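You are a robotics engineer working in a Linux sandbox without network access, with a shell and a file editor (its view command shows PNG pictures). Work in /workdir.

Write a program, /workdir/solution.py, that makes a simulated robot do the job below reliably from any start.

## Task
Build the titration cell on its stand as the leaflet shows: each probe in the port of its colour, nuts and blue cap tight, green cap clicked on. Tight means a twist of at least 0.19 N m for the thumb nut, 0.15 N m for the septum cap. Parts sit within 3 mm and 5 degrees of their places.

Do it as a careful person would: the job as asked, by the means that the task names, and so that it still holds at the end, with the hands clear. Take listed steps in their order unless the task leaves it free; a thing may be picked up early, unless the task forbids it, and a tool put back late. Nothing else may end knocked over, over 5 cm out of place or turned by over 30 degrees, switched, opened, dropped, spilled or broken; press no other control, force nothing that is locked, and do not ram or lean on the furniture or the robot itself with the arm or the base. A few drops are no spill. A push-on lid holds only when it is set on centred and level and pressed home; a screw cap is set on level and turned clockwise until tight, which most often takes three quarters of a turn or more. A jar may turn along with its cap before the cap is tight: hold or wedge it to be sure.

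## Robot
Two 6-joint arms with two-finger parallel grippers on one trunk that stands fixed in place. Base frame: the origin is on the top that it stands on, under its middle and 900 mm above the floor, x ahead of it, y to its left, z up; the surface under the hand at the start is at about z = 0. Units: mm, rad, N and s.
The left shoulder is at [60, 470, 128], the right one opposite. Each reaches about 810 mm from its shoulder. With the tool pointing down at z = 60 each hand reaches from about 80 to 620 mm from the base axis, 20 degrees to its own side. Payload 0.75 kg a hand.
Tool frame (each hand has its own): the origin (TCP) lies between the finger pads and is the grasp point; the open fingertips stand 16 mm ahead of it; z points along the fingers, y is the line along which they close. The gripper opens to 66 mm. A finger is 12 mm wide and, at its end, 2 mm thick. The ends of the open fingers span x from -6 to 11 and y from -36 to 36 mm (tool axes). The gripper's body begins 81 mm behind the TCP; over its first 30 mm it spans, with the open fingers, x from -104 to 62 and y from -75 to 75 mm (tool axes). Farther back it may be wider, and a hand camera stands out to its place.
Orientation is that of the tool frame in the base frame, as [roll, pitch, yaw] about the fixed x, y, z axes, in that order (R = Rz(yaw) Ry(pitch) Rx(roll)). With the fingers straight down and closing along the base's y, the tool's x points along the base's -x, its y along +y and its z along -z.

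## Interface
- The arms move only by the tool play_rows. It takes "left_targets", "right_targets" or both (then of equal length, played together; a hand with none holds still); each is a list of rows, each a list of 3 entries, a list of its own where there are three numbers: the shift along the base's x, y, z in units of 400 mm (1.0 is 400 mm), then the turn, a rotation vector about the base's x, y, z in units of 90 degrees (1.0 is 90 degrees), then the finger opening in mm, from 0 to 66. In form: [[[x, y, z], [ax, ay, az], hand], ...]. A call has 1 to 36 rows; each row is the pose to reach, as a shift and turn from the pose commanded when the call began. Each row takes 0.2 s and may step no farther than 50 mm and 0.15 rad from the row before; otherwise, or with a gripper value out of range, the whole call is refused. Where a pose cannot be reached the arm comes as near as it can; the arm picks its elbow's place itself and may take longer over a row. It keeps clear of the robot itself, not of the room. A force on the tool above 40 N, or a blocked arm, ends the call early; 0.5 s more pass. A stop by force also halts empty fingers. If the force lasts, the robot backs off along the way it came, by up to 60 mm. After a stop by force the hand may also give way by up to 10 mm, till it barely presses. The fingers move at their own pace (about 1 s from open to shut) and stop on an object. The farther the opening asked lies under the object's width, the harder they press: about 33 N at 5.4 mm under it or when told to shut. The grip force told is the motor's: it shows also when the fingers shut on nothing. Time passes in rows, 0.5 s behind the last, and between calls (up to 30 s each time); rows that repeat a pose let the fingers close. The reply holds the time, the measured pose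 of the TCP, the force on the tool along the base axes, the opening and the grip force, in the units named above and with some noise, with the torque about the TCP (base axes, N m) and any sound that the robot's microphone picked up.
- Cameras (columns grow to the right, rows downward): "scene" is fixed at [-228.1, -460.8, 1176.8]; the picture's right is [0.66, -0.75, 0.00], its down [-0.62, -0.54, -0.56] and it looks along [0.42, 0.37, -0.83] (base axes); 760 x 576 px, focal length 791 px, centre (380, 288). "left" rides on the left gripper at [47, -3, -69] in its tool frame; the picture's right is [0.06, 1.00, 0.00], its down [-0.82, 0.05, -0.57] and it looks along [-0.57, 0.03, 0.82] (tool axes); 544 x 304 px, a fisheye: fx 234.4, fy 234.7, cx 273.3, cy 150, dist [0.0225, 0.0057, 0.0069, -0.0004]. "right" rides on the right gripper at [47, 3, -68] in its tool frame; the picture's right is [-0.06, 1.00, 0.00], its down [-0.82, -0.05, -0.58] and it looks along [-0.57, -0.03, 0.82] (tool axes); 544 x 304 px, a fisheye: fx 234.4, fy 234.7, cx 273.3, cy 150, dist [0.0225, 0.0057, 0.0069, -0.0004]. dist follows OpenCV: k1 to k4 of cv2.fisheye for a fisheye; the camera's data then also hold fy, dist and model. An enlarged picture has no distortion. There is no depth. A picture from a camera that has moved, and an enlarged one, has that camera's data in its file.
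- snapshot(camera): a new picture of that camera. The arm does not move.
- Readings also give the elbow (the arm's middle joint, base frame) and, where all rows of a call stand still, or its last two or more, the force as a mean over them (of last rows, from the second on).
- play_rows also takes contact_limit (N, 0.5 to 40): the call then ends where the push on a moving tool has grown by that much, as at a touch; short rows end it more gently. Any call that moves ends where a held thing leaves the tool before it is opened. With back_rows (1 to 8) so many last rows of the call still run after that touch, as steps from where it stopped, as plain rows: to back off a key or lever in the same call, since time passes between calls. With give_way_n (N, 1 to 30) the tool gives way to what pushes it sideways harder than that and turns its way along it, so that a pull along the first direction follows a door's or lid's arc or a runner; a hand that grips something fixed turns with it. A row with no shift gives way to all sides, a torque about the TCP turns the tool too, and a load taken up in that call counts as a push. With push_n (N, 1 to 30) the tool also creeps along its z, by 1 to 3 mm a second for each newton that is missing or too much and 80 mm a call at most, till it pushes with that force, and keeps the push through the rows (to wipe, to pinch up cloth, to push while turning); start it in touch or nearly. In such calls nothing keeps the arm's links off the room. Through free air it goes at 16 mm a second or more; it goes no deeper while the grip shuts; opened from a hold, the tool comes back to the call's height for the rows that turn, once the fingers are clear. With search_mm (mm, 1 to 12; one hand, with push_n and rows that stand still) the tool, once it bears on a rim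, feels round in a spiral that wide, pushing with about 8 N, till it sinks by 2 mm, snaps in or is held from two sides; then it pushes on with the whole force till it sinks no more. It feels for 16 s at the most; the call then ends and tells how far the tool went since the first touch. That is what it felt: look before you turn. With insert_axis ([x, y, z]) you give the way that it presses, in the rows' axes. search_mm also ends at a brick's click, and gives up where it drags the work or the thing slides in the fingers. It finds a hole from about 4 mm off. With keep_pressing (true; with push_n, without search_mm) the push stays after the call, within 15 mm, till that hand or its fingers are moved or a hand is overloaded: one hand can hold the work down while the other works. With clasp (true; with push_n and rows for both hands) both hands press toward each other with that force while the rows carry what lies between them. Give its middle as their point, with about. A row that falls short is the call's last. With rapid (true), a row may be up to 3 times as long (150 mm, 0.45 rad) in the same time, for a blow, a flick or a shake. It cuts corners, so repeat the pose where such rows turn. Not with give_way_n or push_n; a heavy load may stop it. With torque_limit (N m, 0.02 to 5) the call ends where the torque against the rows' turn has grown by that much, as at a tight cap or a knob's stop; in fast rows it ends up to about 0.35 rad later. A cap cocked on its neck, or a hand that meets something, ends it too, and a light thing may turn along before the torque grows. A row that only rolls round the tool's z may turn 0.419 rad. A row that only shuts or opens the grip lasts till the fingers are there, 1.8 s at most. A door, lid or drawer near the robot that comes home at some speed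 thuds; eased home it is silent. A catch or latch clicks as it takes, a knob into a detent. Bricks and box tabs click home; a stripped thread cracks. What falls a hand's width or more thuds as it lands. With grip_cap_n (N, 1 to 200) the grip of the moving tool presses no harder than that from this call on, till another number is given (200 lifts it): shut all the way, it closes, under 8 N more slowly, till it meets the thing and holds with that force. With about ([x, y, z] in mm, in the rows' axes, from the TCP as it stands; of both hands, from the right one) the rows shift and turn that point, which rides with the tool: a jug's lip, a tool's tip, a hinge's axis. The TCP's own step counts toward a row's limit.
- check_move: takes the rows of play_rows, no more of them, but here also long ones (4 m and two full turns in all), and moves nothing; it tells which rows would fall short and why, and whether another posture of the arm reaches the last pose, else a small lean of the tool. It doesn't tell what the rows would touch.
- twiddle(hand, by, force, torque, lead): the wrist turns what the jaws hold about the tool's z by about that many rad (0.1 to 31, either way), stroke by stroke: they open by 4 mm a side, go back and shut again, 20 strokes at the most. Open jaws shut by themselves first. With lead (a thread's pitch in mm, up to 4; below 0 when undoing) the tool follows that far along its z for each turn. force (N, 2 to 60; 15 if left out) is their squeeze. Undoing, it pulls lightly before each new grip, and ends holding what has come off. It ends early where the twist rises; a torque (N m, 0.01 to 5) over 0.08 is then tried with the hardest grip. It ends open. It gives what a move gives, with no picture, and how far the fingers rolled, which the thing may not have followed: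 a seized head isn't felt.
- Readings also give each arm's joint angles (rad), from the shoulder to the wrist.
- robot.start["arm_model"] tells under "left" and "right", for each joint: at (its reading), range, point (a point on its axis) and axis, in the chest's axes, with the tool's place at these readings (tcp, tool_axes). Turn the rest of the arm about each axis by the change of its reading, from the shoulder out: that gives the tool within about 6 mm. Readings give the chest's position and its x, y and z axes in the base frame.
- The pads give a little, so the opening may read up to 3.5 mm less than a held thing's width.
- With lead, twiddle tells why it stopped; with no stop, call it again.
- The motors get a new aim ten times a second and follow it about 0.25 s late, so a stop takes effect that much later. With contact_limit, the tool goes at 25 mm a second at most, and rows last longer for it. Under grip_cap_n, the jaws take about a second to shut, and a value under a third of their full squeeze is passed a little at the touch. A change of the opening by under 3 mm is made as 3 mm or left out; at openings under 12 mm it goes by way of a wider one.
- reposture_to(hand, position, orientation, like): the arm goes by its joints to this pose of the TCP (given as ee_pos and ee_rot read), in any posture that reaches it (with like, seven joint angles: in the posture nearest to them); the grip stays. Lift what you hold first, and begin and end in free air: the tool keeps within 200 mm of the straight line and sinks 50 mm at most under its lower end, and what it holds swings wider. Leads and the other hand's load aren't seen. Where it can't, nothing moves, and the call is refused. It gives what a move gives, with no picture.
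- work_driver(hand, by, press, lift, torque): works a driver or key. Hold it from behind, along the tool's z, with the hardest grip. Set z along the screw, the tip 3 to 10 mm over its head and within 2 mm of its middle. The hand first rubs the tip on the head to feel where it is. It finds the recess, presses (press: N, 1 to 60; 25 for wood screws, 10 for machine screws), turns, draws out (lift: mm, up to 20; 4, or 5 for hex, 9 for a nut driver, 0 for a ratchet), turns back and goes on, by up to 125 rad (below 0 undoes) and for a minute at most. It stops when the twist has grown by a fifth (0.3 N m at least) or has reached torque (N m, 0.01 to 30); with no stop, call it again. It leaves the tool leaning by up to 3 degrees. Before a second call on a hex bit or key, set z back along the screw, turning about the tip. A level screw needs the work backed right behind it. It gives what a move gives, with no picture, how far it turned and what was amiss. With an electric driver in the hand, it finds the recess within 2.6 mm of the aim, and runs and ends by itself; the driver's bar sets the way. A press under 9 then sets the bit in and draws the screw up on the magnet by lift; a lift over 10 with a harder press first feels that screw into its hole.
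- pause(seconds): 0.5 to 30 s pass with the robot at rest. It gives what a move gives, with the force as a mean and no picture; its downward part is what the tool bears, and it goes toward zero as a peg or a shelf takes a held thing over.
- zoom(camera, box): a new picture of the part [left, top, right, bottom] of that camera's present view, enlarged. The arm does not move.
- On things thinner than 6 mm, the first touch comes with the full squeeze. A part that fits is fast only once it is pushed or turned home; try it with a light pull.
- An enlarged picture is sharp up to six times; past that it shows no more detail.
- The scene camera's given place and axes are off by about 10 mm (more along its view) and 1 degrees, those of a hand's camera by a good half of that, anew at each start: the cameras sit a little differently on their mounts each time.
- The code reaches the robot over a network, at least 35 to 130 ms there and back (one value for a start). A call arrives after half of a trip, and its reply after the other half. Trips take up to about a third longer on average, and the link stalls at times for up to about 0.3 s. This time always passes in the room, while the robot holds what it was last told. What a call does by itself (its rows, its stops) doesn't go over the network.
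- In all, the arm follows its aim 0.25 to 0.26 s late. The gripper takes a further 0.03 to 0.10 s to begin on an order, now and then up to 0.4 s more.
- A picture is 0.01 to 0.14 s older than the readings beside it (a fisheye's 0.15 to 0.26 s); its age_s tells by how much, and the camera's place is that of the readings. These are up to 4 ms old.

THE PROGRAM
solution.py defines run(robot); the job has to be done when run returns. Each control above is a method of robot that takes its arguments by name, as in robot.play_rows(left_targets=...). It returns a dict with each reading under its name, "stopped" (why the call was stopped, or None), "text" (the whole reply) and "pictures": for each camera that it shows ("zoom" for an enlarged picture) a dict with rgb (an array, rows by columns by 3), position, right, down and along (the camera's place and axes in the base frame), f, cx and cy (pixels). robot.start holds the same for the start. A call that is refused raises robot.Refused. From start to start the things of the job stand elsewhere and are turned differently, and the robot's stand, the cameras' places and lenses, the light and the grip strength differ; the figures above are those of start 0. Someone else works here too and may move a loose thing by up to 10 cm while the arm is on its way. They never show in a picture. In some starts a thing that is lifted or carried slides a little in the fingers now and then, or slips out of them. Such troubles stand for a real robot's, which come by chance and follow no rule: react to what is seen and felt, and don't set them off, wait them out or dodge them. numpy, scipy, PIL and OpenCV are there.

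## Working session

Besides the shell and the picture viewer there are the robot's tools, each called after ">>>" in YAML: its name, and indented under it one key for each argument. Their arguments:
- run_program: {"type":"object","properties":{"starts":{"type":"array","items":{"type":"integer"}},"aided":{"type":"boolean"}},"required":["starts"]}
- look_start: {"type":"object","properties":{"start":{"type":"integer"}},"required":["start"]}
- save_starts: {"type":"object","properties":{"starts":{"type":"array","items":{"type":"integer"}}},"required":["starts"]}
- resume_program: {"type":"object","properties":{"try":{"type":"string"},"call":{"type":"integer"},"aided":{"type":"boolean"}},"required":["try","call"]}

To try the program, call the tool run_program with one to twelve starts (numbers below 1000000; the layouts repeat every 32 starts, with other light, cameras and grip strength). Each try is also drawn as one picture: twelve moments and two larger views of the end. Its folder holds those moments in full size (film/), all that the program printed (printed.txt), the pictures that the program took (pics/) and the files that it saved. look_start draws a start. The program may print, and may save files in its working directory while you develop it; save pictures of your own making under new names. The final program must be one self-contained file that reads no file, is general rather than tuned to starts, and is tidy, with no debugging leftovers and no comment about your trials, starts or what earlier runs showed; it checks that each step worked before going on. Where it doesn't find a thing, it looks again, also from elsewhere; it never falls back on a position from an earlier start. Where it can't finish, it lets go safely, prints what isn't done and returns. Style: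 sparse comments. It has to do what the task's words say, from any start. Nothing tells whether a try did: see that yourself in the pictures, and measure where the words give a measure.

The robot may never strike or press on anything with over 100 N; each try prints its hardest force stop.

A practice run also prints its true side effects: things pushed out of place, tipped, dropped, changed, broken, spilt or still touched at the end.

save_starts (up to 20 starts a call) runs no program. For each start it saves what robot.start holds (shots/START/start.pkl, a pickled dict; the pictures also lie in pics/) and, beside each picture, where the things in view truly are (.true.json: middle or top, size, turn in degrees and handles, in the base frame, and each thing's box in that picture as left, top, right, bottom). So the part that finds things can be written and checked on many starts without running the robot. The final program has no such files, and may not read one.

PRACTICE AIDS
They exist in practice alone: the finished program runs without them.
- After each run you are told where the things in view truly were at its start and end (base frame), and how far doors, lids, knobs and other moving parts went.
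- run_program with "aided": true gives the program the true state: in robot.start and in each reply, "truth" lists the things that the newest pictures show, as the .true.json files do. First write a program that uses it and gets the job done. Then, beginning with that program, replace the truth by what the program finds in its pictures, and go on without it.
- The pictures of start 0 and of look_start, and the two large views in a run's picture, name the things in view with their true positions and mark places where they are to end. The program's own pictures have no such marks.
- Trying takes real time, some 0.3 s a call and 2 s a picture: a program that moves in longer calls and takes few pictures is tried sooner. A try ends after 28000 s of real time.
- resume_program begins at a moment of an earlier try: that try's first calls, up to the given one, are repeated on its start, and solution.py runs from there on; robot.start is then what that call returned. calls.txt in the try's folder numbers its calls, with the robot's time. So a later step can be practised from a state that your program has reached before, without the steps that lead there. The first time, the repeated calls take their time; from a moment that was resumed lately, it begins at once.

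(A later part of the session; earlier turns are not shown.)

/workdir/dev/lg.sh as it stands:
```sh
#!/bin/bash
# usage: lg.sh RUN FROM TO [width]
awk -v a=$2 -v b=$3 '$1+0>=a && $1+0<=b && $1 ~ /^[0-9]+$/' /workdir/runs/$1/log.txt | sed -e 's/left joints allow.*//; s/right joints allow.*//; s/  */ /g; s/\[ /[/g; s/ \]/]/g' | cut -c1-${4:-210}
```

>>> run_program:
  starts: [76,82,66,69,72,74,75,78,80,83,99,100]
  aided: true

```text
start 76: the program ran to its end; ended at 1353 s after 725 calls; force stops 0; side effects: none; picture: runs/038_start76/film.png
truly, at the start (base frame, mm): cell stirrer stand middle [279.0, 44.0, 77.0], turned -80.0 degrees; centring ring middle [366.0, 289.0, 8.0], turned 55.0 degrees; glass titration cell middle [89.0, 126.0, 41.0], turned -66.0 degrees; stirring cross middle [450.0, 181.0, 6.0], turned 27.0 degrees; seal ring middle [239.0, 475.0, 6.0], turned 92.0 degrees; cell head middle [567.0, 393.0, 16.0], turned 2.0 degrees; rubber septum middle [194.0, -191.0, 7.0], turned -180.0 degrees; drying tube middle [427.0, -165.0, 101.0], turned -90.0 degrees; platinum electrode middle [428.0, -265.0, 67.0], turned -90.0 degrees; dosing tip middle [427.0, -215.0, 63.0], turned -90.0 degrees; drain tube middle [427.0, -115.0, 63.0], turned -90.0 degrees; thumb nut middle [263.0, -92.0, 13.0], turned 63.0 degrees; thumb nut middle [381.0, -144.0, 13.0], turned -78.0 degrees; thumb nut middle [205.0, -277.0, 9.0], turned -50.0 degrees; septum cap middle [384.0, -407.0, 11.0], turned -121.0 degrees; vent cap middle [483.0, 10.0, 10.0], turned 167.0 degrees
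truly, at the end (base frame, mm): cell stirrer stand middle [280.0, 45.0, 77.0], turned -80.0 degrees; centring ring middle [279.0, 44.0, 46.0], turned 33.0 degrees; glass titration cell middle [279.0, 43.0, 79.0], turned -69.0 degrees; stirring cross middle [279.0, 43.0, 48.0], turned -20.0 degrees; seal ring middle [280.0, 44.0, 119.0], turned 48.0 degrees; cell head middle [292.0, 47.0, 141.0], turned -80.0 degrees; rubber septum middle [280.0, 45.0, 157.0], turned -168.0 degrees; drying tube middle [297.0, 69.0, 166.0], turned -64.0 degrees; platinum electrode middle [305.0, 28.0, 132.0], turned -16.0 degrees; dosing tip middle [255.0, 61.0, 128.0], turned -1.0 degrees; drain tube middle [263.0, 20.0, 128.0], turned -64.0 degrees; thumb nut middle [345.0, 57.0, 148.0], turned 135.0 degrees; thumb nut middle [237.0, 95.0, 148.0], turned 87.0 degrees; thumb nut middle [258.0, -17.0, 147.0], turned 132.0 degrees; septum cap middle [280.0, 45.0, 156.0], turned -80.0 degrees; vent cap middle [297.0, 69.0, 207.0], turned 148.0 degrees
The cell is built.
calls 725 cpu 66 real 1966

start 82: the program ran to its end; ended at 1246 s after 714 calls; force stops 0; side effects: none; picture: runs/038_start82/film.png
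truly, at the start (base frame, mm): cell stirrer stand middle [220.0, 151.0, 77.0], turned -93.0 degrees; centring ring middle [419.0, 231.0, 8.0], turned 74.0 degrees; glass titration cell middle [268.0, 328.0, 41.0], turned 58.0 degrees; stirring cross middle [19.0, -86.0, 6.0], turned 88.0 degrees; seal ring middle [234.0, 527.0, 6.0], turned -9.0 degrees; cell head middle [528.0, 464.0, 16.0], turned -136.0 degrees; rubber septum middle [448.0, -16.0, 7.0], turned 140.0 degrees; drying tube middle [370.0, -70.0, 101.0], turned -90.0 degrees; platinum electrode middle [370.0, -170.0, 67.0], turned -90.0 degrees; dosing tip middle [370.0, -120.0, 63.0], turned -90.0 degrees; drain tube middle [370.0, -20.0, 63.0], turned -90.0 degrees; thumb nut middle [402.0, 124.0, 9.0], turned -10.0 degrees; thumb nut middle [98.0, -72.0, 9.0], turned -58.0 degrees; thumb nut middle [101.0, -205.0, 9.0], turned 151.0 degrees; septum cap middle [304.0, -143.0, 15.0], turned -116.0 degrees; vent cap middle [238.0, -192.0, 14.0], turned -27.0 degrees
truly, at the end (base frame, mm): cell stirrer stand middle [220.0, 151.0, 77.0], turned -92.0 degrees; centring ring middle [221.0, 150.0, 46.0], turned 39.0 degrees; glass titration cell middle [221.0, 150.0, 79.0], turned 24.0 degrees; seal ring middle [222.0, 151.0, 119.0], turned -102.0 degrees; cell head middle [233.0, 150.0, 141.0], turned -93.0 degrees; rubber septum middle [220.0, 150.0, 157.0], turned 168.0 degrees; drying tube middle [242.0, 171.0, 166.0], turned -87.0 degrees; platinum electrode middle [241.0, 129.0, 132.0], turned -40.0 degrees; dosing tip middle [200.0, 173.0, 128.0], turned -97.0 degrees; drain tube middle [198.0, 131.0, 128.0], turned -171.0 degrees; thumb nut middle [286.0, 148.0, 148.0], turned 8.0 degrees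; thumb nut middle [190.0, 210.0, 148.0], turned 107.0 degrees; thumb nut middle [185.0, 95.0, 147.0], turned -85.0 degrees; septum cap middle [221.0, 151.0, 156.0], turned -147.0 degrees; vent cap middle [242.0, 171.0, 207.0], turned 16.0 degrees
The cell is built.
calls 714 cpu 64 real 1828

start 66: the program ran to its end; ended at 1300 s after 713 calls; force stops 0; side effects: none; picture: runs/038_start66/film.png
truly, at the start (base frame, mm): cell stirrer stand middle [263.0, 71.0, 77.0], turned -101.0 degrees; centring ring middle [406.0, 256.0, 8.0], turned -82.0 degrees; glass titration cell middle [117.0, 260.0, 41.0], turned -178.0 degrees; stirring cross middle [480.0, -227.0, 6.0], turned -135.0 degrees; seal ring middle [252.0, 351.0, 6.0], turned -123.0 degrees; cell head middle [437.0, 438.0, 16.0], turned 10.0 degrees; rubber septum middle [191.0, -193.0, 7.0], turned 87.0 degrees; drying tube middle [420.0, -170.0, 101.0], turned -90.0 degrees; platinum electrode middle [420.0, -270.0, 67.0], turned -90.0 degrees; dosing tip middle [420.0, -220.0, 63.0], turned -90.0 degrees; drain tube middle [420.0, -120.0, 63.0], turned -90.0 degrees; thumb nut middle [492.0, -7.0, 9.0], turned -108.0 degrees; thumb nut middle [263.0, -347.0, 9.0], turned 21.0 degrees; thumb nut middle [173.0, -67.0, 9.0], turned 134.0 degrees; septum cap middle [494.0, 59.0, 11.0], turned 76.0 degrees; vent cap middle [316.0, -79.0, 14.0], turned 53.0 degrees
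truly, at the end (base frame, mm): cell stirrer stand middle [262.0, 71.0, 77.0], turned -99.0 degrees; centring ring middle [262.0, 71.0, 46.0], turned -123.0 degrees; glass titration cell middle [262.0, 71.0, 79.0], turned 176.0 degrees; seal ring middle [263.0, 71.0, 119.0], turned -160.0 degrees; cell head middle [274.0, 69.0, 141.0], turned -99.0 degrees; rubber septum middle [262.0, 71.0, 157.0], turned -57.0 degrees; drying tube middle [286.0, 88.0, 166.0], turned -67.0 degrees; platinum electrode middle [280.0, 47.0, 132.0], turned -37.0 degrees; dosing tip middle [244.0, 95.0, 128.0], turned -20.0 degrees; drain tube middle [238.0, 53.0, 128.0], turned -68.0 degrees; thumb nut middle [327.0, 61.0, 148.0], turned -70.0 degrees; thumb nut middle [221.0, 20.0, 147.0], turned -84.0 degrees; thumb nut middle [238.0, 133.0, 148.0], turned 124.0 degrees; septum cap middle [262.0, 71.0, 156.0], turned 23.0 degrees; vent cap middle [286.0, 88.0, 207.0], turned 28.0 degrees
The cell is built.
calls 713 cpu 72 real 1882

start 69: the program ran to its end; ended at 1393 s after 752 calls; force stops 0; side effects: none; picture: runs/038_start69/film.png
truly, at the start (base frame, mm): cell stirrer stand middle [293.0, 146.0, 77.0], turned -87.0 degrees; centring ring middle [280.0, 345.0, 8.0], turned -81.0 degrees; glass titration cell middle [123.0, 221.0, 41.0], turned -66.0 degrees; stirring cross middle [65.0, 62.0, 6.0], turned 173.0 degrees; seal ring middle [250.0, 463.0, 6.0], turned 99.0 degrees; cell head middle [470.0, 571.0, 16.0], turned -36.0 degrees; rubber septum middle [117.0, 48.0, 7.0], turned -113.0 degrees; drying tube middle [420.0, -70.0, 101.0], turned -90.0 degrees; platinum electrode middle [420.0, -170.0, 67.0], turned -90.0 degrees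; dosing tip middle [420.0, -120.0, 63.0], turned -90.0 degrees; drain tube middle [420.0, -20.0, 63.0], turned -90.0 degrees; thumb nut middle [601.0, -118.0, 9.0], turned 90.0 degrees; thumb nut middle [377.0, -198.0, 13.0], turned -93.0 degrees; septum cap middle [309.0, -289.0, 11.0], turned -33.0 degrees; vent cap middle [450.0, 162.0, 10.0], turned 99.0 degrees; probe holder middle [340.0, -95.0, 37.0], turned -90.0 degrees
truly, at the end (base frame, mm): cell stirrer stand middle [292.0, 146.0, 77.0], turned -87.0 degrees; centring ring middle [292.0, 146.0, 46.0], turned -110.0 degrees; glass titration cell middle [293.0, 146.0, 79.0], turned -57.0 degrees; stirring cross middle [291.0, 147.0, 48.0], turned 4.0 degrees; seal ring middle [293.0, 146.0, 119.0], turned 20.0 degrees; cell head middle [305.0, 147.0, 141.0], turned -87.0 degrees; rubber septum middle [292.0, 146.0, 157.0], turned -46.0 degrees; drying tube middle [312.0, 168.0, 166.0], turned -85.0 degrees; platinum electrode middle [315.0, 126.0, 132.0], turned -53.0 degrees; dosing tip middle [270.0, 166.0, 128.0], turned -87.0 degrees; drain tube middle [272.0, 124.0, 128.0], turned -165.0 degrees; thumb nut middle [263.0, 87.0, 147.0], turned -15.0 degrees; thumb nut middle [358.0, 150.0, 148.0], turned -115.0 degrees; thumb nut middle [256.0, 201.0, 148.0], turned 72.0 degrees; septum cap middle [292.0, 146.0, 156.0], turned 121.0 degrees; vent cap middle [312.0, 168.0, 207.0], turned 90.0 degrees
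The cell is built.
calls 752 cpu 70 real 1971

start 72: the program ran to its end; ended at 1310 s after 741 calls; force stops 0; side effects: none; picture: runs/038_start72/film.png
truly, at the start (base frame, mm): cell stirrer stand middle [180.0, 132.0, 77.0], turned 87.0 degrees; centring ring middle [466.0, 238.0, 8.0], turned -153.0 degrees; glass titration cell middle [275.0, 350.0, 41.0], turned -100.0 degrees; stirring cross middle [355.0, 181.0, 6.0], turned -124.0 degrees; seal ring middle [219.0, 502.0, 6.0], turned 140.0 degrees; cell head middle [444.0, 431.0, 16.0], turned -50.0 degrees; rubber septum middle [281.0, 256.0, 7.0], turned -135.0 degrees; drying tube middle [420.0, -70.0, 101.0], turned -90.0 degrees; platinum electrode middle [420.0, -170.0, 67.0], turned -90.0 degrees; dosing tip middle [420.0, -120.0, 63.0], turned -90.0 degrees; drain tube middle [420.0, -20.0, 63.0], turned -90.0 degrees; thumb nut middle [284.0, -9.0, 13.0], turned -112.0 degrees; thumb nut middle [184.0, -71.0, 9.0], turned -78.0 degrees; thumb nut middle [251.0, -263.0, 9.0], turned -109.0 degrees; septum cap middle [499.0, 60.0, 11.0], turned -3.0 degrees; vent cap middle [540.0, -72.0, 10.0], turned 133.0 degrees
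truly, at the end (base frame, mm): cell stirrer stand middle [224.0, 197.0, 77.0], turned 86.0 degrees; centring ring middle [225.0, 197.0, 46.0], turned -129.0 degrees; glass titration cell middle [225.0, 196.0, 79.0], turned -117.0 degrees; stirring cross middle [226.0, 196.0, 48.0], turned -154.0 degrees; seal ring middle [226.0, 197.0, 119.0], turned 45.0 degrees; cell head middle [212.0, 198.0, 141.0], turned 86.0 degrees; rubber septum middle [224.0, 197.0, 157.0], turned 79.0 degrees; drying tube middle [201.0, 177.0, 166.0], turned -87.0 degrees; platinum electrode middle [205.0, 220.0, 132.0], turned -95.0 degrees; dosing tip middle [244.0, 174.0, 128.0], turned -64.0 degrees; drain tube middle [247.0, 216.0, 128.0], turned -156.0 degrees; thumb nut middle [159.0, 202.0, 148.0], turned -49.0 degrees; thumb nut middle [253.0, 137.0, 148.0], turned 39.0 degrees; thumb nut middle [262.0, 251.0, 147.0], turned 175.0 degrees; septum cap middle [224.0, 197.0, 156.0], turned -36.0 degrees; vent cap middle [202.0, 177.0, 207.0], turned 168.0 degrees
The cell is built.
calls 741 cpu 65 real 1843

start 74: the program ran to its end; ended at 1338 s after 769 calls; force stops 0; side effects: none; picture: runs/038_start74/film.png
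truly, at the start (base frame, mm): cell stirrer stand middle [305.0, -50.0, 77.0], turned -90.0 degrees; centring ring middle [473.0, -88.0, 8.0], turned -63.0 degrees; glass titration cell middle [206.0, 121.0, 41.0], turned -41.0 degrees; stirring cross middle [158.0, -129.0, 6.0], turned -146.0 degrees; seal ring middle [174.0, 321.0, 6.0], turned 56.0 degrees; cell head middle [416.0, 334.0, 16.0], turned 90.0 degrees; rubber septum middle [412.0, 144.0, 7.0], turned -44.0 degrees; drying tube middle [410.0, -284.0, 101.0], turned -85.0 degrees; platinum electrode middle [419.0, -383.0, 67.0], turned -85.0 degrees; dosing tip middle [414.0, -334.0, 63.0], turned -85.0 degrees; drain tube middle [405.0, -234.0, 63.0], turned -85.0 degrees; thumb nut middle [494.0, -287.0, 9.0], turned -180.0 degrees; thumb nut middle [548.0, -351.0, 9.0], turned 174.0 degrees; thumb nut middle [239.0, -297.0, 13.0], turned 32.0 degrees; septum cap middle [141.0, -213.0, 11.0], turned -35.0 degrees; vent cap middle [362.0, -394.0, 14.0], turned 82.0 degrees
truly, at the end (base frame, mm): cell stirrer stand middle [276.0, -87.0, 77.0], turned -75.0 degrees; centring ring middle [277.0, -87.0, 46.0], turned -33.0 degrees; glass titration cell middle [278.0, -88.0, 79.0], turned -58.0 degrees; stirring cross middle [277.0, -88.0, 48.0], turned 14.0 degrees; seal ring middle [278.0, -88.0, 119.0], turned 22.0 degrees; cell head middle [288.0, -83.0, 141.0], turned -75.0 degrees; rubber septum middle [276.0, -87.0, 157.0], turned -75.0 degrees; drying tube middle [291.0, -61.0, 166.0], turned -62.0 degrees; platinum electrode middle [302.0, -102.0, 132.0], turned 31.0 degrees; dosing tip middle [251.0, -72.0, 128.0], turned -105.0 degrees; drain tube middle [261.0, -113.0, 128.0], turned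 -60.0 degrees; thumb nut middle [229.0, -40.0, 148.0], turned -41.0 degrees; thumb nut middle [260.0, -151.0, 147.0], turned 37.0 degrees; thumb nut middle [340.0, -69.0, 148.0], turned 76.0 degrees; septum cap middle [276.0, -87.0, 156.0], turned -78.0 degrees; vent cap middle [291.0, -61.0, 207.0], turned 153.0 degrees
The cell is built.
calls 769 cpu 73 real 2002

start 75: the program ran to its end; ended at 1503 s after 842 calls; force stops 0; side effects: none; picture: runs/038_start75/film.png
truly, at the start (base frame, mm): cell stirrer stand middle [182.0, 206.0, 77.0], turned -92.0 degrees; centring ring middle [222.0, 445.0, 8.0], turned 9.0 degrees; glass titration cell middle [363.0, 233.0, 41.0], turned 21.0 degrees; stirring cross middle [109.0, 62.0, 6.0], turned 124.0 degrees; seal ring middle [158.0, 601.0, 6.0], turned 90.0 degrees; cell head middle [432.0, 601.0, 16.0], turned -148.0 degrees; rubber septum middle [454.0, -141.0, 7.0], turned -138.0 degrees; drying tube middle [382.0, -8.0, 101.0], turned -91.0 degrees; platinum electrode middle [381.0, -108.0, 67.0], turned -91.0 degrees; dosing tip middle [381.0, -58.0, 63.0], turned -91.0 degrees; drain tube middle [383.0, 42.0, 63.0], turned -91.0 degrees; thumb nut middle [234.0, 84.0, 13.0], turned 79.0 degrees; thumb nut middle [240.0, -231.0, 9.0], turned -123.0 degrees; thumb nut middle [55.0, -82.0, 9.0], turned -84.0 degrees; septum cap middle [119.0, -142.0, 11.0], turned -170.0 degrees; vent cap middle [452.0, -190.0, 10.0], turned -32.0 degrees
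truly, at the end (base frame, mm): cell stirrer stand middle [247.0, 212.0, 77.0], turned -88.0 degrees; centring ring middle [246.0, 212.0, 46.0], turned -20.0 degrees; glass titration cell middle [245.0, 211.0, 79.0], turned -8.0 degrees; stirring cross middle [245.0, 211.0, 48.0], turned -26.0 degrees; cell head middle [259.0, 212.0, 141.0], turned -88.0 degrees; rubber septum middle [247.0, 211.0, 157.0], turned -107.0 degrees; drying tube middle [267.0, 234.0, 166.0], turned -73.0 degrees; platinum electrode middle [268.0, 192.0, 132.0], turned -73.0 degrees; dosing tip middle [225.0, 232.0, 128.0], turned -54.0 degrees; drain tube middle [227.0, 190.0, 128.0], turned -178.0 degrees; thumb nut middle [313.0, 215.0, 148.0], turned 124.0 degrees; thumb nut middle [216.0, 154.0, 147.0], turned 7.0 degrees; thumb nut middle [211.0, 268.0, 148.0], turned 123.0 degrees; septum cap middle [247.0, 212.0, 156.0], turned -124.0 degrees; vent cap middle [267.0, 234.0, 207.0], turned 15.0 degrees
The cell is built.
calls 842 cpu 64 real 2005

start 78: the program ran to its end; ended at 1387 s after 766 calls; force stops 0; side effects: none; picture: runs/038_start78/film.png
truly, at the start (base frame, mm): cell stirrer stand middle [321.0, 176.0, 77.0], turned -68.0 degrees; centring ring middle [437.0, 347.0, 8.0], turned -90.0 degrees; glass titration cell middle [101.0, 228.0, 41.0], turned 155.0 degrees; stirring cross middle [505.0, -5.0, 6.0], turned -17.0 degrees; seal ring middle [251.0, 469.0, 6.0], turned 71.0 degrees; cell head middle [425.0, 501.0, 16.0], turned -101.0 degrees; rubber septum middle [507.0, -217.0, 7.0], turned -33.0 degrees; drying tube middle [420.0, -70.0, 101.0], turned -90.0 degrees; platinum electrode middle [420.0, -170.0, 67.0],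 turned -90.0 degrees; dosing tip middle [420.0, -120.0, 63.0], turned -90.0 degrees; drain tube middle [420.0, -20.0, 63.0], turned -90.0 degrees; thumb nut middle [460.0, 76.0, 9.0], turned -7.0 degrees; thumb nut middle [410.0, 41.0, 9.0], turned 175.0 degrees; thumb nut middle [195.0, -128.0, 9.0], turned 3.0 degrees; septum cap middle [174.0, 7.0, 11.0], turned 161.0 degrees; vent cap middle [403.0, -263.0, 10.0], turned -137.0 degrees
truly, at the end (base frame, mm): cell stirrer stand middle [322.0, 177.0, 77.0], turned -70.0 degrees; centring ring middle [322.0, 176.0, 46.0], turned -117.0 degrees; glass titration cell middle [322.0, 175.0, 79.0], turned -161.0 degrees; stirring cross middle [322.0, 175.0, 48.0], turned -11.0 degrees; seal ring middle [323.0, 175.0, 119.0], turned 108.0 degrees; cell head middle [334.0, 181.0, 141.0], turned -70.0 degrees; platinum electrode middle [349.0, 165.0, 132.0], turned -56.0 degrees; drain tube middle [310.0, 150.0, 128.0], turned -131.0 degrees; thumb nut middle [384.0, 200.0, 148.0], turned 39.0 degrees; thumb nut middle [271.0, 219.0, 148.0], turned -142.0 degrees; thumb nut middle [310.0, 112.0, 147.0], turned -76.0 degrees; septum cap middle [322.0, 177.0, 156.0], turned -178.0 degrees; vent cap middle [334.0, 204.0, 207.0], turned -42.0 degrees
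The cell is built.
calls 766 cpu 74 real 1983

start 80: the program ran to its end; ended at 1215 s after 692 calls; force stops 0; side effects: none; picture: runs/038_start80/film.png
truly, at the start (base frame, mm): cell stirrer stand middle [255.0, 161.0, 77.0], turned 11.0 degrees; centring ring middle [438.0, 244.0, 8.0], turned 121.0 degrees; glass titration cell middle [70.0, 235.0, 41.0], turned -102.0 degrees; stirring cross middle [293.0, -264.0, 6.0], turned 160.0 degrees; seal ring middle [232.0, 458.0, 6.0], turned -85.0 degrees; cell head middle [447.0, 546.0, 16.0], turned -36.0 degrees; rubber septum middle [487.0, 138.0, 7.0], turned -157.0 degrees; drying tube middle [379.0, -62.0, 101.0], turned -91.0 degrees; platinum electrode middle [377.0, -162.0, 67.0], turned -91.0 degrees; dosing tip middle [378.0, -112.0, 63.0], turned -91.0 degrees; drain tube middle [380.0, -12.0, 63.0], turned -91.0 degrees; thumb nut middle [490.0, 87.0, 9.0], turned 165.0 degrees; thumb nut middle [507.0, -48.0, 9.0], turned -34.0 degrees; thumb nut middle [234.0, 7.0, 13.0], turned -136.0 degrees; septum cap middle [211.0, -106.0, 15.0], turned 63.0 degrees; vent cap middle [200.0, -58.0, 14.0], turned -177.0 degrees
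truly, at the end (base frame, mm): cell stirrer stand middle [255.0, 161.0, 77.0], turned 11.0 degrees; centring ring middle [256.0, 162.0, 46.0], turned 73.0 degrees; glass titration cell middle [257.0, 162.0, 79.0], turned -44.0 degrees; stirring cross middle [256.0, 162.0, 48.0], turned 72.0 degrees; seal ring middle [256.0, 162.0, 119.0], turned -99.0 degrees; cell head middle [253.0, 174.0, 141.0], turned 11.0 degrees; rubber septum middle [256.0, 162.0, 157.0], turned -161.0 degrees; drying tube middle [231.0, 179.0, 166.0], turned -93.0 degrees; platinum electrode middle [272.0, 187.0, 132.0], turned -173.0 degrees; dosing tip middle [238.0, 137.0, 128.0], turned -50.0 degrees; drain tube middle [280.0, 145.0, 128.0], turned -64.0 degrees; thumb nut middle [205.0, 118.0, 148.0], turned -178.0 degrees; thumb nut middle [318.0, 140.0, 147.0], turned -157.0 degrees; thumb nut middle [242.0, 226.0, 148.0], turned -49.0 degrees; septum cap middle [255.0, 162.0, 156.0], turned 74.0 degrees; vent cap middle [231.0, 179.0, 207.0], turned -150.0 degrees
The cell is built.
calls 692 cpu 58 real 1922

start 83: the program ran to its end; ended at 1303 s after 768 calls; force stops 0; side effects: none; picture: runs/038_start83/film.png
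truly, at the start (base frame, mm): cell stirrer stand middle [201.0, -23.0, 77.0], turned -108.0 degrees; centring ring middle [438.0, 129.0, 8.0], turned 100.0 degrees; glass titration cell middle [183.0, 157.0, 41.0], turned 68.0 degrees; stirring cross middle [506.0, -255.0, 6.0], turned -8.0 degrees; seal ring middle [171.0, 338.0, 6.0], turned 25.0 degrees; cell head middle [352.0, 340.0, 16.0], turned -80.0 degrees; rubber septum middle [384.0, -208.0, 11.0], turned 117.0 degrees; drying tube middle [428.0, -254.0, 101.0], turned -88.0 degrees; platinum electrode middle [431.0, -354.0, 67.0], turned -88.0 degrees; dosing tip middle [429.0, -304.0, 63.0], turned -88.0 degrees; drain tube middle [426.0, -204.0, 63.0], turned -88.0 degrees; thumb nut middle [566.0, -423.0, 9.0], turned 23.0 degrees; thumb nut middle [107.0, -166.0, 9.0], turned -65.0 degrees; thumb nut middle [442.0, -160.0, 13.0], turned 90.0 degrees; septum cap middle [328.0, -410.0, 14.0], turned 134.0 degrees; vent cap middle [55.0, -293.0, 10.0], turned -63.0 degrees
truly, at the end (base frame, mm): cell stirrer stand middle [245.0, -37.0, 77.0], turned -107.0 degrees; centring ring middle [245.0, -36.0, 46.0], turned 62.0 degrees; glass titration cell middle [244.0, -36.0, 79.0], turned -51.0 degrees; stirring cross middle [244.0, -36.0, 48.0], turned -168.0 degrees; seal ring middle [243.0, -36.0, 119.0], turned -16.0 degrees; cell head middle [257.0, -40.0, 141.0], turned -107.0 degrees; rubber septum middle [246.0, -37.0, 157.0], turned -168.0 degrees; drying tube middle [272.0, -23.0, 166.0], turned -49.0 degrees; platinum electrode middle [259.0, -64.0, 132.0], turned -3.0 degrees; dosing tip middle [232.0, -11.0, 128.0], turned 1.0 degrees; drain tube middle [219.0, -51.0, 128.0], turned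 -76.0 degrees; thumb nut middle [197.0, -81.0, 147.0], turned -125.0 degrees; thumb nut middle [231.0, 28.0, 148.0], turned -33.0 degrees; thumb nut middle [308.0, -57.0, 148.0], turned -51.0 degrees; septum cap middle [246.0, -37.0, 156.0], turned -138.0 degrees; vent cap middle [272.0, -23.0, 207.0], turned 143.0 degrees
The cell is built.
calls 768 cpu 70 real 1960

start 99: the program ran to its end; ended at 1704 s after 911 calls; force stops 0; side effects: none; picture: runs/038_start99/film.png
truly, at the start (base frame, mm): cell stirrer stand middle [709.0, -124.0, 77.0], turned -100.0 degrees; centring ring middle [390.0, -239.0, 8.0], turned -123.0 degrees; glass titration cell middle [736.0, -300.0, 41.0], turned -177.0 degrees; stirring cross middle [487.0, -179.0, 6.0], turned -105.0 degrees; seal ring middle [583.0, -406.0, 6.0], turned 101.0 degrees; cell head middle [418.0, -394.0, 16.0], turned 174.0 degrees; rubber septum middle [539.0, 89.0, 11.0], turned -127.0 degrees; drying tube middle [482.0, 142.0, 101.0], turned 83.0 degrees; platinum electrode middle [495.0, 241.0, 67.0], turned 83.0 degrees; dosing tip middle [489.0, 192.0, 63.0], turned 83.0 degrees; drain tube middle [476.0, 93.0, 63.0], turned 83.0 degrees; thumb nut middle [553.0, -113.0, 9.0], turned 96.0 degrees; thumb nut middle [377.0, 204.0, 9.0], turned -38.0 degrees; thumb nut middle [461.0, -50.0, 9.0], turned 37.0 degrees; septum cap middle [392.0, -32.0, 11.0], turned 78.0 degrees; vent cap middle [396.0, -109.0, 10.0], turned 50.0 degrees
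truly, at the end (base frame, mm): cell stirrer stand middle [483.0, -400.0, 77.0], turned -101.0 degrees; centring ring middle [485.0, -400.0, 46.0], turned -123.0 degrees; glass titration cell middle [486.0, -400.0, 79.0], turned -8.0 degrees; stirring cross middle [485.0, -401.0, 48.0], turned 169.0 degrees; seal ring middle [485.0, -400.0, 119.0], turned 137.0 degrees; cell head middle [495.0, -402.0, 141.0], turned -101.0 degrees; rubber septum middle [531.0, 83.0, 12.0], turned -125.0 degrees; drying tube middle [482.0, 142.0, 101.0], turned 83.0 degrees; platinum electrode middle [495.0, 241.0, 67.0], turned 83.0 degrees; dosing tip middle [489.0, 192.0, 63.0], turned 83.0 degrees; drain tube middle [476.0, 93.0, 63.0], turned 83.0 degrees; thumb nut middle [548.0, -412.0, 148.0], turned 143.0 degrees; thumb nut middle [440.0, -449.0, 147.0], turned 104.0 degrees; thumb nut middle [462.0, -337.0, 148.0], turned 52.0 degrees; septum cap middle [392.0, -32.0, 11.0], turned 78.0 degrees; vent cap middle [396.0, -109.0, 10.0], turned 50.0 degrees
Stopped: no arm can bring the septum to its place
Not done: septum, blue cap, drain tube, dosing tip, electrode, drying tube, green cap
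calls 911 cpu 127 real 2277

start 100: the program ran to its end; ended at 1702 s after 933 calls; force stops 0; side effects: none; picture: runs/038_start100/film.png
truly, at the start (base frame, mm): cell stirrer stand middle [545.0, -100.0, 77.0], turned 90.0 degrees; centring ring middle [384.0, -143.0, 8.0], turned 30.0 degrees; glass titration cell middle [423.0, -276.0, 41.0], turned 153.0 degrees; stirring cross middle [703.0, 65.0, 6.0], turned -68.0 degrees; seal ring middle [677.0, -423.0, 6.0], turned 115.0 degrees; cell head middle [442.0, -458.0, 16.0], turned 134.0 degrees; rubber septum middle [417.0, -12.0, 7.0], turned 1.0 degrees; drying tube middle [430.0, 120.0, 101.0], turned 90.0 degrees; platinum electrode middle [430.0, 220.0, 67.0], turned 90.0 degrees; dosing tip middle [430.0, 170.0, 63.0], turned 90.0 degrees; drain tube middle [430.0, 70.0, 63.0], turned 90.0 degrees; thumb nut middle [643.0, -265.0, 9.0], turned -146.0 degrees; thumb nut middle [558.0, 267.0, 13.0], turned -103.0 degrees; thumb nut middle [382.0, 353.0, 9.0], turned -107.0 degrees; septum cap middle [316.0, 136.0, 11.0], turned 75.0 degrees; vent cap middle [356.0, -49.0, 10.0], turned 63.0 degrees
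truly, at the end (base frame, mm): cell stirrer stand middle [435.0, -254.0, 77.0], turned 141.0 degrees; centring ring middle [436.0, -254.0, 46.0], turned 15.0 degrees; glass titration cell middle [436.0, -254.0, 79.0], turned 170.0 degrees; stirring cross middle [438.0, -253.0, 48.0], turned 169.0 degrees; seal ring middle [435.0, -253.0, 119.0], turned 105.0 degrees; cell head middle [426.0, -263.0, 141.0], turned 141.0 degrees; rubber septum middle [434.0, -253.0, 157.0], turned -7.0 degrees; drying tube middle [437.0, -283.0, 166.0], turned 67.0 degrees; platinum electrode middle [404.0, -257.0, 132.0], turned 66.0 degrees; dosing tip middle [465.0, -250.0, 128.0], turned 21.0 degrees; drain tube middle [431.0, -224.0, 128.0], turned 113.0 degrees; thumb nut middle [393.0, -305.0, 148.0], turned -72.0 degrees; thumb nut middle [500.0, -264.0, 148.0], turned -91.0 degrees; thumb nut middle [411.0, -192.0, 147.0], turned -174.0 degrees; septum cap middle [434.0, -253.0, 156.0], turned 24.0 degrees; vent cap middle [437.0, -283.0, 207.0], turned -68.0 degrees
The cell is built.
calls 933 cpu 76 real 2307
```

```bash
cd /workdir; bash dev/sm.sh 038_start99; grep -n "septum" runs/038_start99/log.txt | tail -70 | cut -c1-220
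```

```text
== 038_start99: Stopped: no arm can bring the septum to its place Not done: septum, blue cap, drain tube, dosing tip, electrode, drying tube, green cap calls 911 cpu 127 real 2277 
[40 DRAG [ 57. -33.] [-225. -270.] ['head', 'seal ring', 'glass', 'nut'] [ 710. -126.] -100]; 40 head r0 [53 RECOVER head True] s0.1; 63 seal ring r0 s-0.1; 85 glass r40 s2.6; 109 nut r12 s0.5 [149 DRAG [ 57. -33.] [-150. -180.] [] [ 636. -216.] -102] [163 DRAG [ 57. -33.] [-75. -90.] [] [ 559. -309.] -102]; 176 centring ring r12 e-1 s-1.1 <++ t0.1 a0.5 z-1.0>; 201 glass r0 e1 s-1.0 <+. t0.6 a1.5 z-0.6>; 228 cross r13 s0.1 <+. t0.5 a1.7 z-0.2>; 255 cross r13 s-0.6 <+. t0.4 a0.7 z-0.1>; 278 seal ring r0 s0.1 <++ t0.1 a0.6 z-1.2>; 302 head r0 e2 s-0.6 <++ t0.1 a0.1 z-1.2>; 326 nut r0 e4 s2.2; 349 nut r0 T5.55 F; 389 nut r12 e2 s-1.8; 415 nut r0 T5.55 F; 456 nut l0 s1.1; 481 nut r0 e1 s-2.1 T5.55 F; 542 nut r0 T0.84 T; 565 nut r0 T0.27 T; 591 nut r0 T0.41 T; 635 nut r0 T0.01 T; 650 septum l66* [663 trouble the fingers missed the septum]; 663 septum l60* [669 FIND septum] [670 RECOVER septum False] [690 trouble the septum was not where it had been] [691 FIND septum] [692 RECOVER septum False] [713 trouble no arm can bring the septum to its place] [714 FIND septum] [715 RECOVER septum False] [740 trouble no arm can bring the septum to its place]; 740 septum r105* [747 FIND septum] [748 RECOVER septum False] [773 trouble the septum was not where it had been] [774 FIND septum] [775 RECOVER septum False] [798 trouble no arm can bring the septum to its place] [799 FIND septum] [800 RECOVER septum False] [824 trouble no arm can bring the septum to its place]; 824 septum r105* [831 FIND septum] [832 RECOVER septum False] [857 trouble the septum was not where it had been] [858 FIND septum] [859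 RECOVER septum False] [883 trouble no arm can bring the septum to its place] [884 FIND septum] [885 RECOVER septum False] [910 trouble no arm can bring the septum to its place] [910 SKIPPED septum no arm can bring the septum to its place]
1145:799 FIND septum
1147:800 RECOVER septum False
1152:804 RECOVER septum False
1155:806 RECOVER septum False
1159:809 RECOVER septum False
1162:811 RECOVER septum False
1166:814 RECOVER septum False
1169:816 RECOVER septum False
1172:818 RECOVER septum False
1174:819 RECOVER septum False
1176:820 RECOVER septum False
1178:821 RECOVER septum False
1182:824 RECOVER septum False
1183:824 found septum [530.65  79.94  10.99] true [531.  83.  12.] tilt58 z[-1.0, 26.0] est-true [-0.3 -3.1 -1. ]
1184:824 trouble no arm can bring the septum to its place
1185:824 PICK septum right slope 105* [531.  80.  11.]
1188:826       septum true [531.  83.  12.] tilt58 z[-1.0, 26.0] est-true [-1.2 -4.2 -1.1] | stand e [-1.8 -3.2  1.7]
1191:828       septum true [531.  83.  12.] tilt58 z[-1.0, 26.0] est-true [-1.2 -4.2 -1.1] | stand e [-1.8 -3.2  1.7]
1193:829       septum true [531.  83.  12.] tilt58 z[-1.0, 26.0] est-true [-1.2 -4.1 -1.1] | stand e [-1.7 -3.2  1.7]
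1195:830       septum true [531.  83.  12.] tilt58 z[-1.0, 26.0] est-true [-1.1 -4.1 -1.1] | stand e [-1.8 -3.2  1.7]
1197:831       septum true [531.  83.  12.] tilt58 z[-1.0, 26.0] est-true [-1.1 -4.1 -1.1] | stand e [-1.8 -3.2  1.7]
1198:831 FIND septum
1200:832 RECOVER septum False
1206:837 RECOVER septum False
1209:839 RECOVER septum False
1212:841 RECOVER septum False
1216:844 RECOVER septum False
1219:846 RECOVER septum False
1223:849 RECOVER septum False
1226:851 RECOVER septum False
1228:852 RECOVER septum False
1230:853 RECOVER septum False
1232:854 RECOVER septum False
1236:857 RECOVER septum False
1237:857 found septum [530.26  79.23  11.  ] true [531.  83.  12.] tilt58 z[-1.0, 26.0] est-true [-0.7 -3.8 -1. ]
1238:857 trouble the septum was not where it had been
1240:858       septum true [531.  83.  12.] tilt58 z[-1.0, 26.0] est-true [-0.7 -3.7 -1. ] | stand e [-1.7 -3.3  1.8]
1241:858 FIND septum
1243:859 RECOVER septum False
1249:864 RECOVER septum False
1252:866 RECOVER septum False
1256:869 RECOVER septum False
1259:871 RECOVER septum False
1262:873 RECOVER septum False
1265:875 RECOVER septum False
1268:877 RECOVER septum False
1270:878 RECOVER septum False
1272:879 RECOVER septum False
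1274:880 RECOVER septum False
1278:883 RECOVER septum False
1279:883 found septum [530.21  79.19  10.99] true [531.  83.  12.] tilt58 z[-1.0, 26.0] est-true [-0.8 -3.8 -1. ]
1280:883 trouble no arm can bring the septum to its place
1282:884       septum true [531.  83.  12.] tilt58 z[-1.0, 26.0] est-true [-0.7 -3.8 -1. ] | stand e [-1.7 -3.3  1.8]
1283:884 FIND septum
1285:885 RECOVER septum False
1291:890 RECOVER septum False
1294:892 RECOVER septum False
1297:894 RECOVER septum False
1300:896 RECOVER septum False
1304:899 RECOVER septum False
1308:902 RECOVER septum False
1312:905 RECOVER septum False
1314:906 RECOVER septum False
1316:907 RECOVER septum False
1318:908 RECOVER septum False
1321:910 RECOVER septum False
1322:910 found septum [530.33  79.33  11.  ] true [531.  83.  12.] tilt58 z[-1.0, 26.0] est-true [-0.7 -3.7 -1. ]
1323:910 trouble no arm can bring the septum to its place
1324:910 trouble no arm can bring the septum to its place
1325:910 SKIPPED septum no arm can bring the septum to its place
```

```bash
cd /workdir; bash dev/lg.sh 038_start99 648 672 230; ls runs/038_start99/ov | awk -F. '$1>=648 && $1<=670' | tr '\n' ' '
```

```text
648 . play r 8 t1100 p [440.3 -448.7 192.9] F [0.6 0. -4.] Mz -0.01 q-2.62 w 35.30 0.00 
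649 # s f1071 rack100/0 head95/0 blue100/0 gree100/0 nut77/0 nut93/0 nut81/0 stan89/0
649 nut true [440. -449. 147.] tilt0 z[139.0, 156.0] est-true [-2.2 -3.1 -0.] | stand e [-1.6 -2.4 1.6]
650 # r f219 fing98/0 head97/2 blue26/0!(40) gree100/0 nut79/0 nut88/0 nut84/0 stan78/0
650 nut true [440. -449. 147.] tilt0 z[139.0, 156.0] est-true [-2.2 -3.1 -0.1] | stand e [-1.6 -2.5 1.6]
650 STEP septum real 1735 cpu 66
650 PICK septum left slope 66* [540. 88. 11.]
651 . play r 19 t1107 p [347.4 -614. 254.] F [3.4 -0.8 -0.6] Mz 0.00 q-1.40 w 35.30 0.20 
652 . play r 18 t1111 p [207.8 -679.5 306.9] F [3.1 -4. 2.9] Mz 0.02 q-0.15 w 35.30 0.10 
653 . play r 5 t1112 p [182.8 -680.9 313.7] F [2.3 -1.8 0.8] Mz -0.01 q0.03 w 35.30 0.20 
654 . play l 30 t1119 p [567.1 155.9 108.8] F [-10.4 4.9 -1.3] Mz -0.04 q-0.35 w 30.90 0.00 
655 . play l 9 t1122 p [543.4 93.6 81.] F [-9.9 5.2 0.5] Mz -0.08 q-0.37 w 30.90 0.10 
656 # l f595 fing100/4 rack100/2 sept97/1
656 septum true [539. 89. 11.] tilt0 z[4.0, 18.0] est-true [0.4 -0.9 -0.1] | stand e [-1.6 -2.4 1.6]
657 . play l 5 t1123 p [541.5 94.1 50.3] F [-0.3 -0.5 1.4] Mz -0.13 q-0.42 w 30.90 0.10 
658 # l f638 fing100/3 rack100/0!(11) sept96/0
658 septum true [539. 89. 11.] tilt0 z[4.0, 18.0] est-true [0.4 -0.9 -0.1] | stand e [-1.6 -2.4 1.6]
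659 . play l 4 t1125 p [541.9 93.7 34.3] F [1.4 -1.1 1.8] Mz -0.12 q-0.44 w 30.90 0.00 
660 . play l 3 t1126 p [541.8 92.4 32.4] F [-6.5 3.7 1.1] Mz -0.02 q-0.44 w 30.90 0.00 
661 . play l 2 t1127 p [541.7 92.2 33.5] F [2.9 -1.4 -0.2] Mz -0.06 q-0.44 w 30.90 0.10 
662 . play l 1 t1128 p [540.1 89.4 36.2] F [-2.3 0.6 2.2] Mz 0.00 q-0.44 w 6.90 33.00 
663 . play l 1 t1130 p [541.7 91.7 36.1] F [-2.3 2. -0.3] Mz 0.06 q-0.45 w 31.80 0.00 
663 trouble the fingers missed the septum
663 PICK septum left slope 60* [539. 88. 11.]
664 . play l 9 t1134 p [542.1 91.3 81.] F [-1.6 0.9 -3.6] Mz 0.09 q-0.38 w 31.80 0.10 
665 . play l 6 t1136 p [541.7 93.7 78.8] F [-10.1 6.3 -1.2] Mz 0.05 q-0.19 w 31.80 0.00 
666 # l f617 fing100/0 rack100/0 sept46/5!(100)
666 septum true [531. 83. 12.] tilt58 z[-1.0, 26.0] est-true [8.3 5.1 -1.1] | stand e [-1.6 -2.3 1.6]
667 # l f479 fing100/0 rack100/0 sept43/2!(100)
667 septum true [531. 83. 12.] tilt58 z[-1.0, 26.0] est-true [8.3 5.1 -1.1] | stand e [-1.6 -2.3 1.6]
668 # l f361 fing100/0 rack96/0 sept46/1!(100)
668 septum true [531. 83. 12.] tilt58 z[-1.0, 26.0] est-true [8.4 5.1 -1.1] | stand e [-1.6 -2.4 1.6]
669 # s f2793 rack89/0 drai98/3 dryi88/3 sept29/1!(100)
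669 septum true [531. 83. 12.] tilt58 z[-1.0, 26.0] est-true [8.4 5. -1.1] | stand e [-1.6 -2.4 1.6]
669 FIND septum
670 # s f2404 rack91/0 drai100/2 dryi91/1 blue100/1
670 RECOVER septum False
671 . play l 20 t1141 p [409.6 207.7 338.8] F [5.2 -3.9 2.3] Mz -0.03 q0.10 w 31.80 0.10 
672 # l f260 fing89/0 rack100/0 head60/0 elec95/2 drai100/2 dosi100/2 dryi69/0 blue100/0 gree94/0 nut73/0 nut55/0 stan66/0
672 RECOVER septum False
649.jpg 650.jpg 656.jpg 658.jpg 666.jpg 667.jpg 668.jpg 669.jpg 670.jpg 
```

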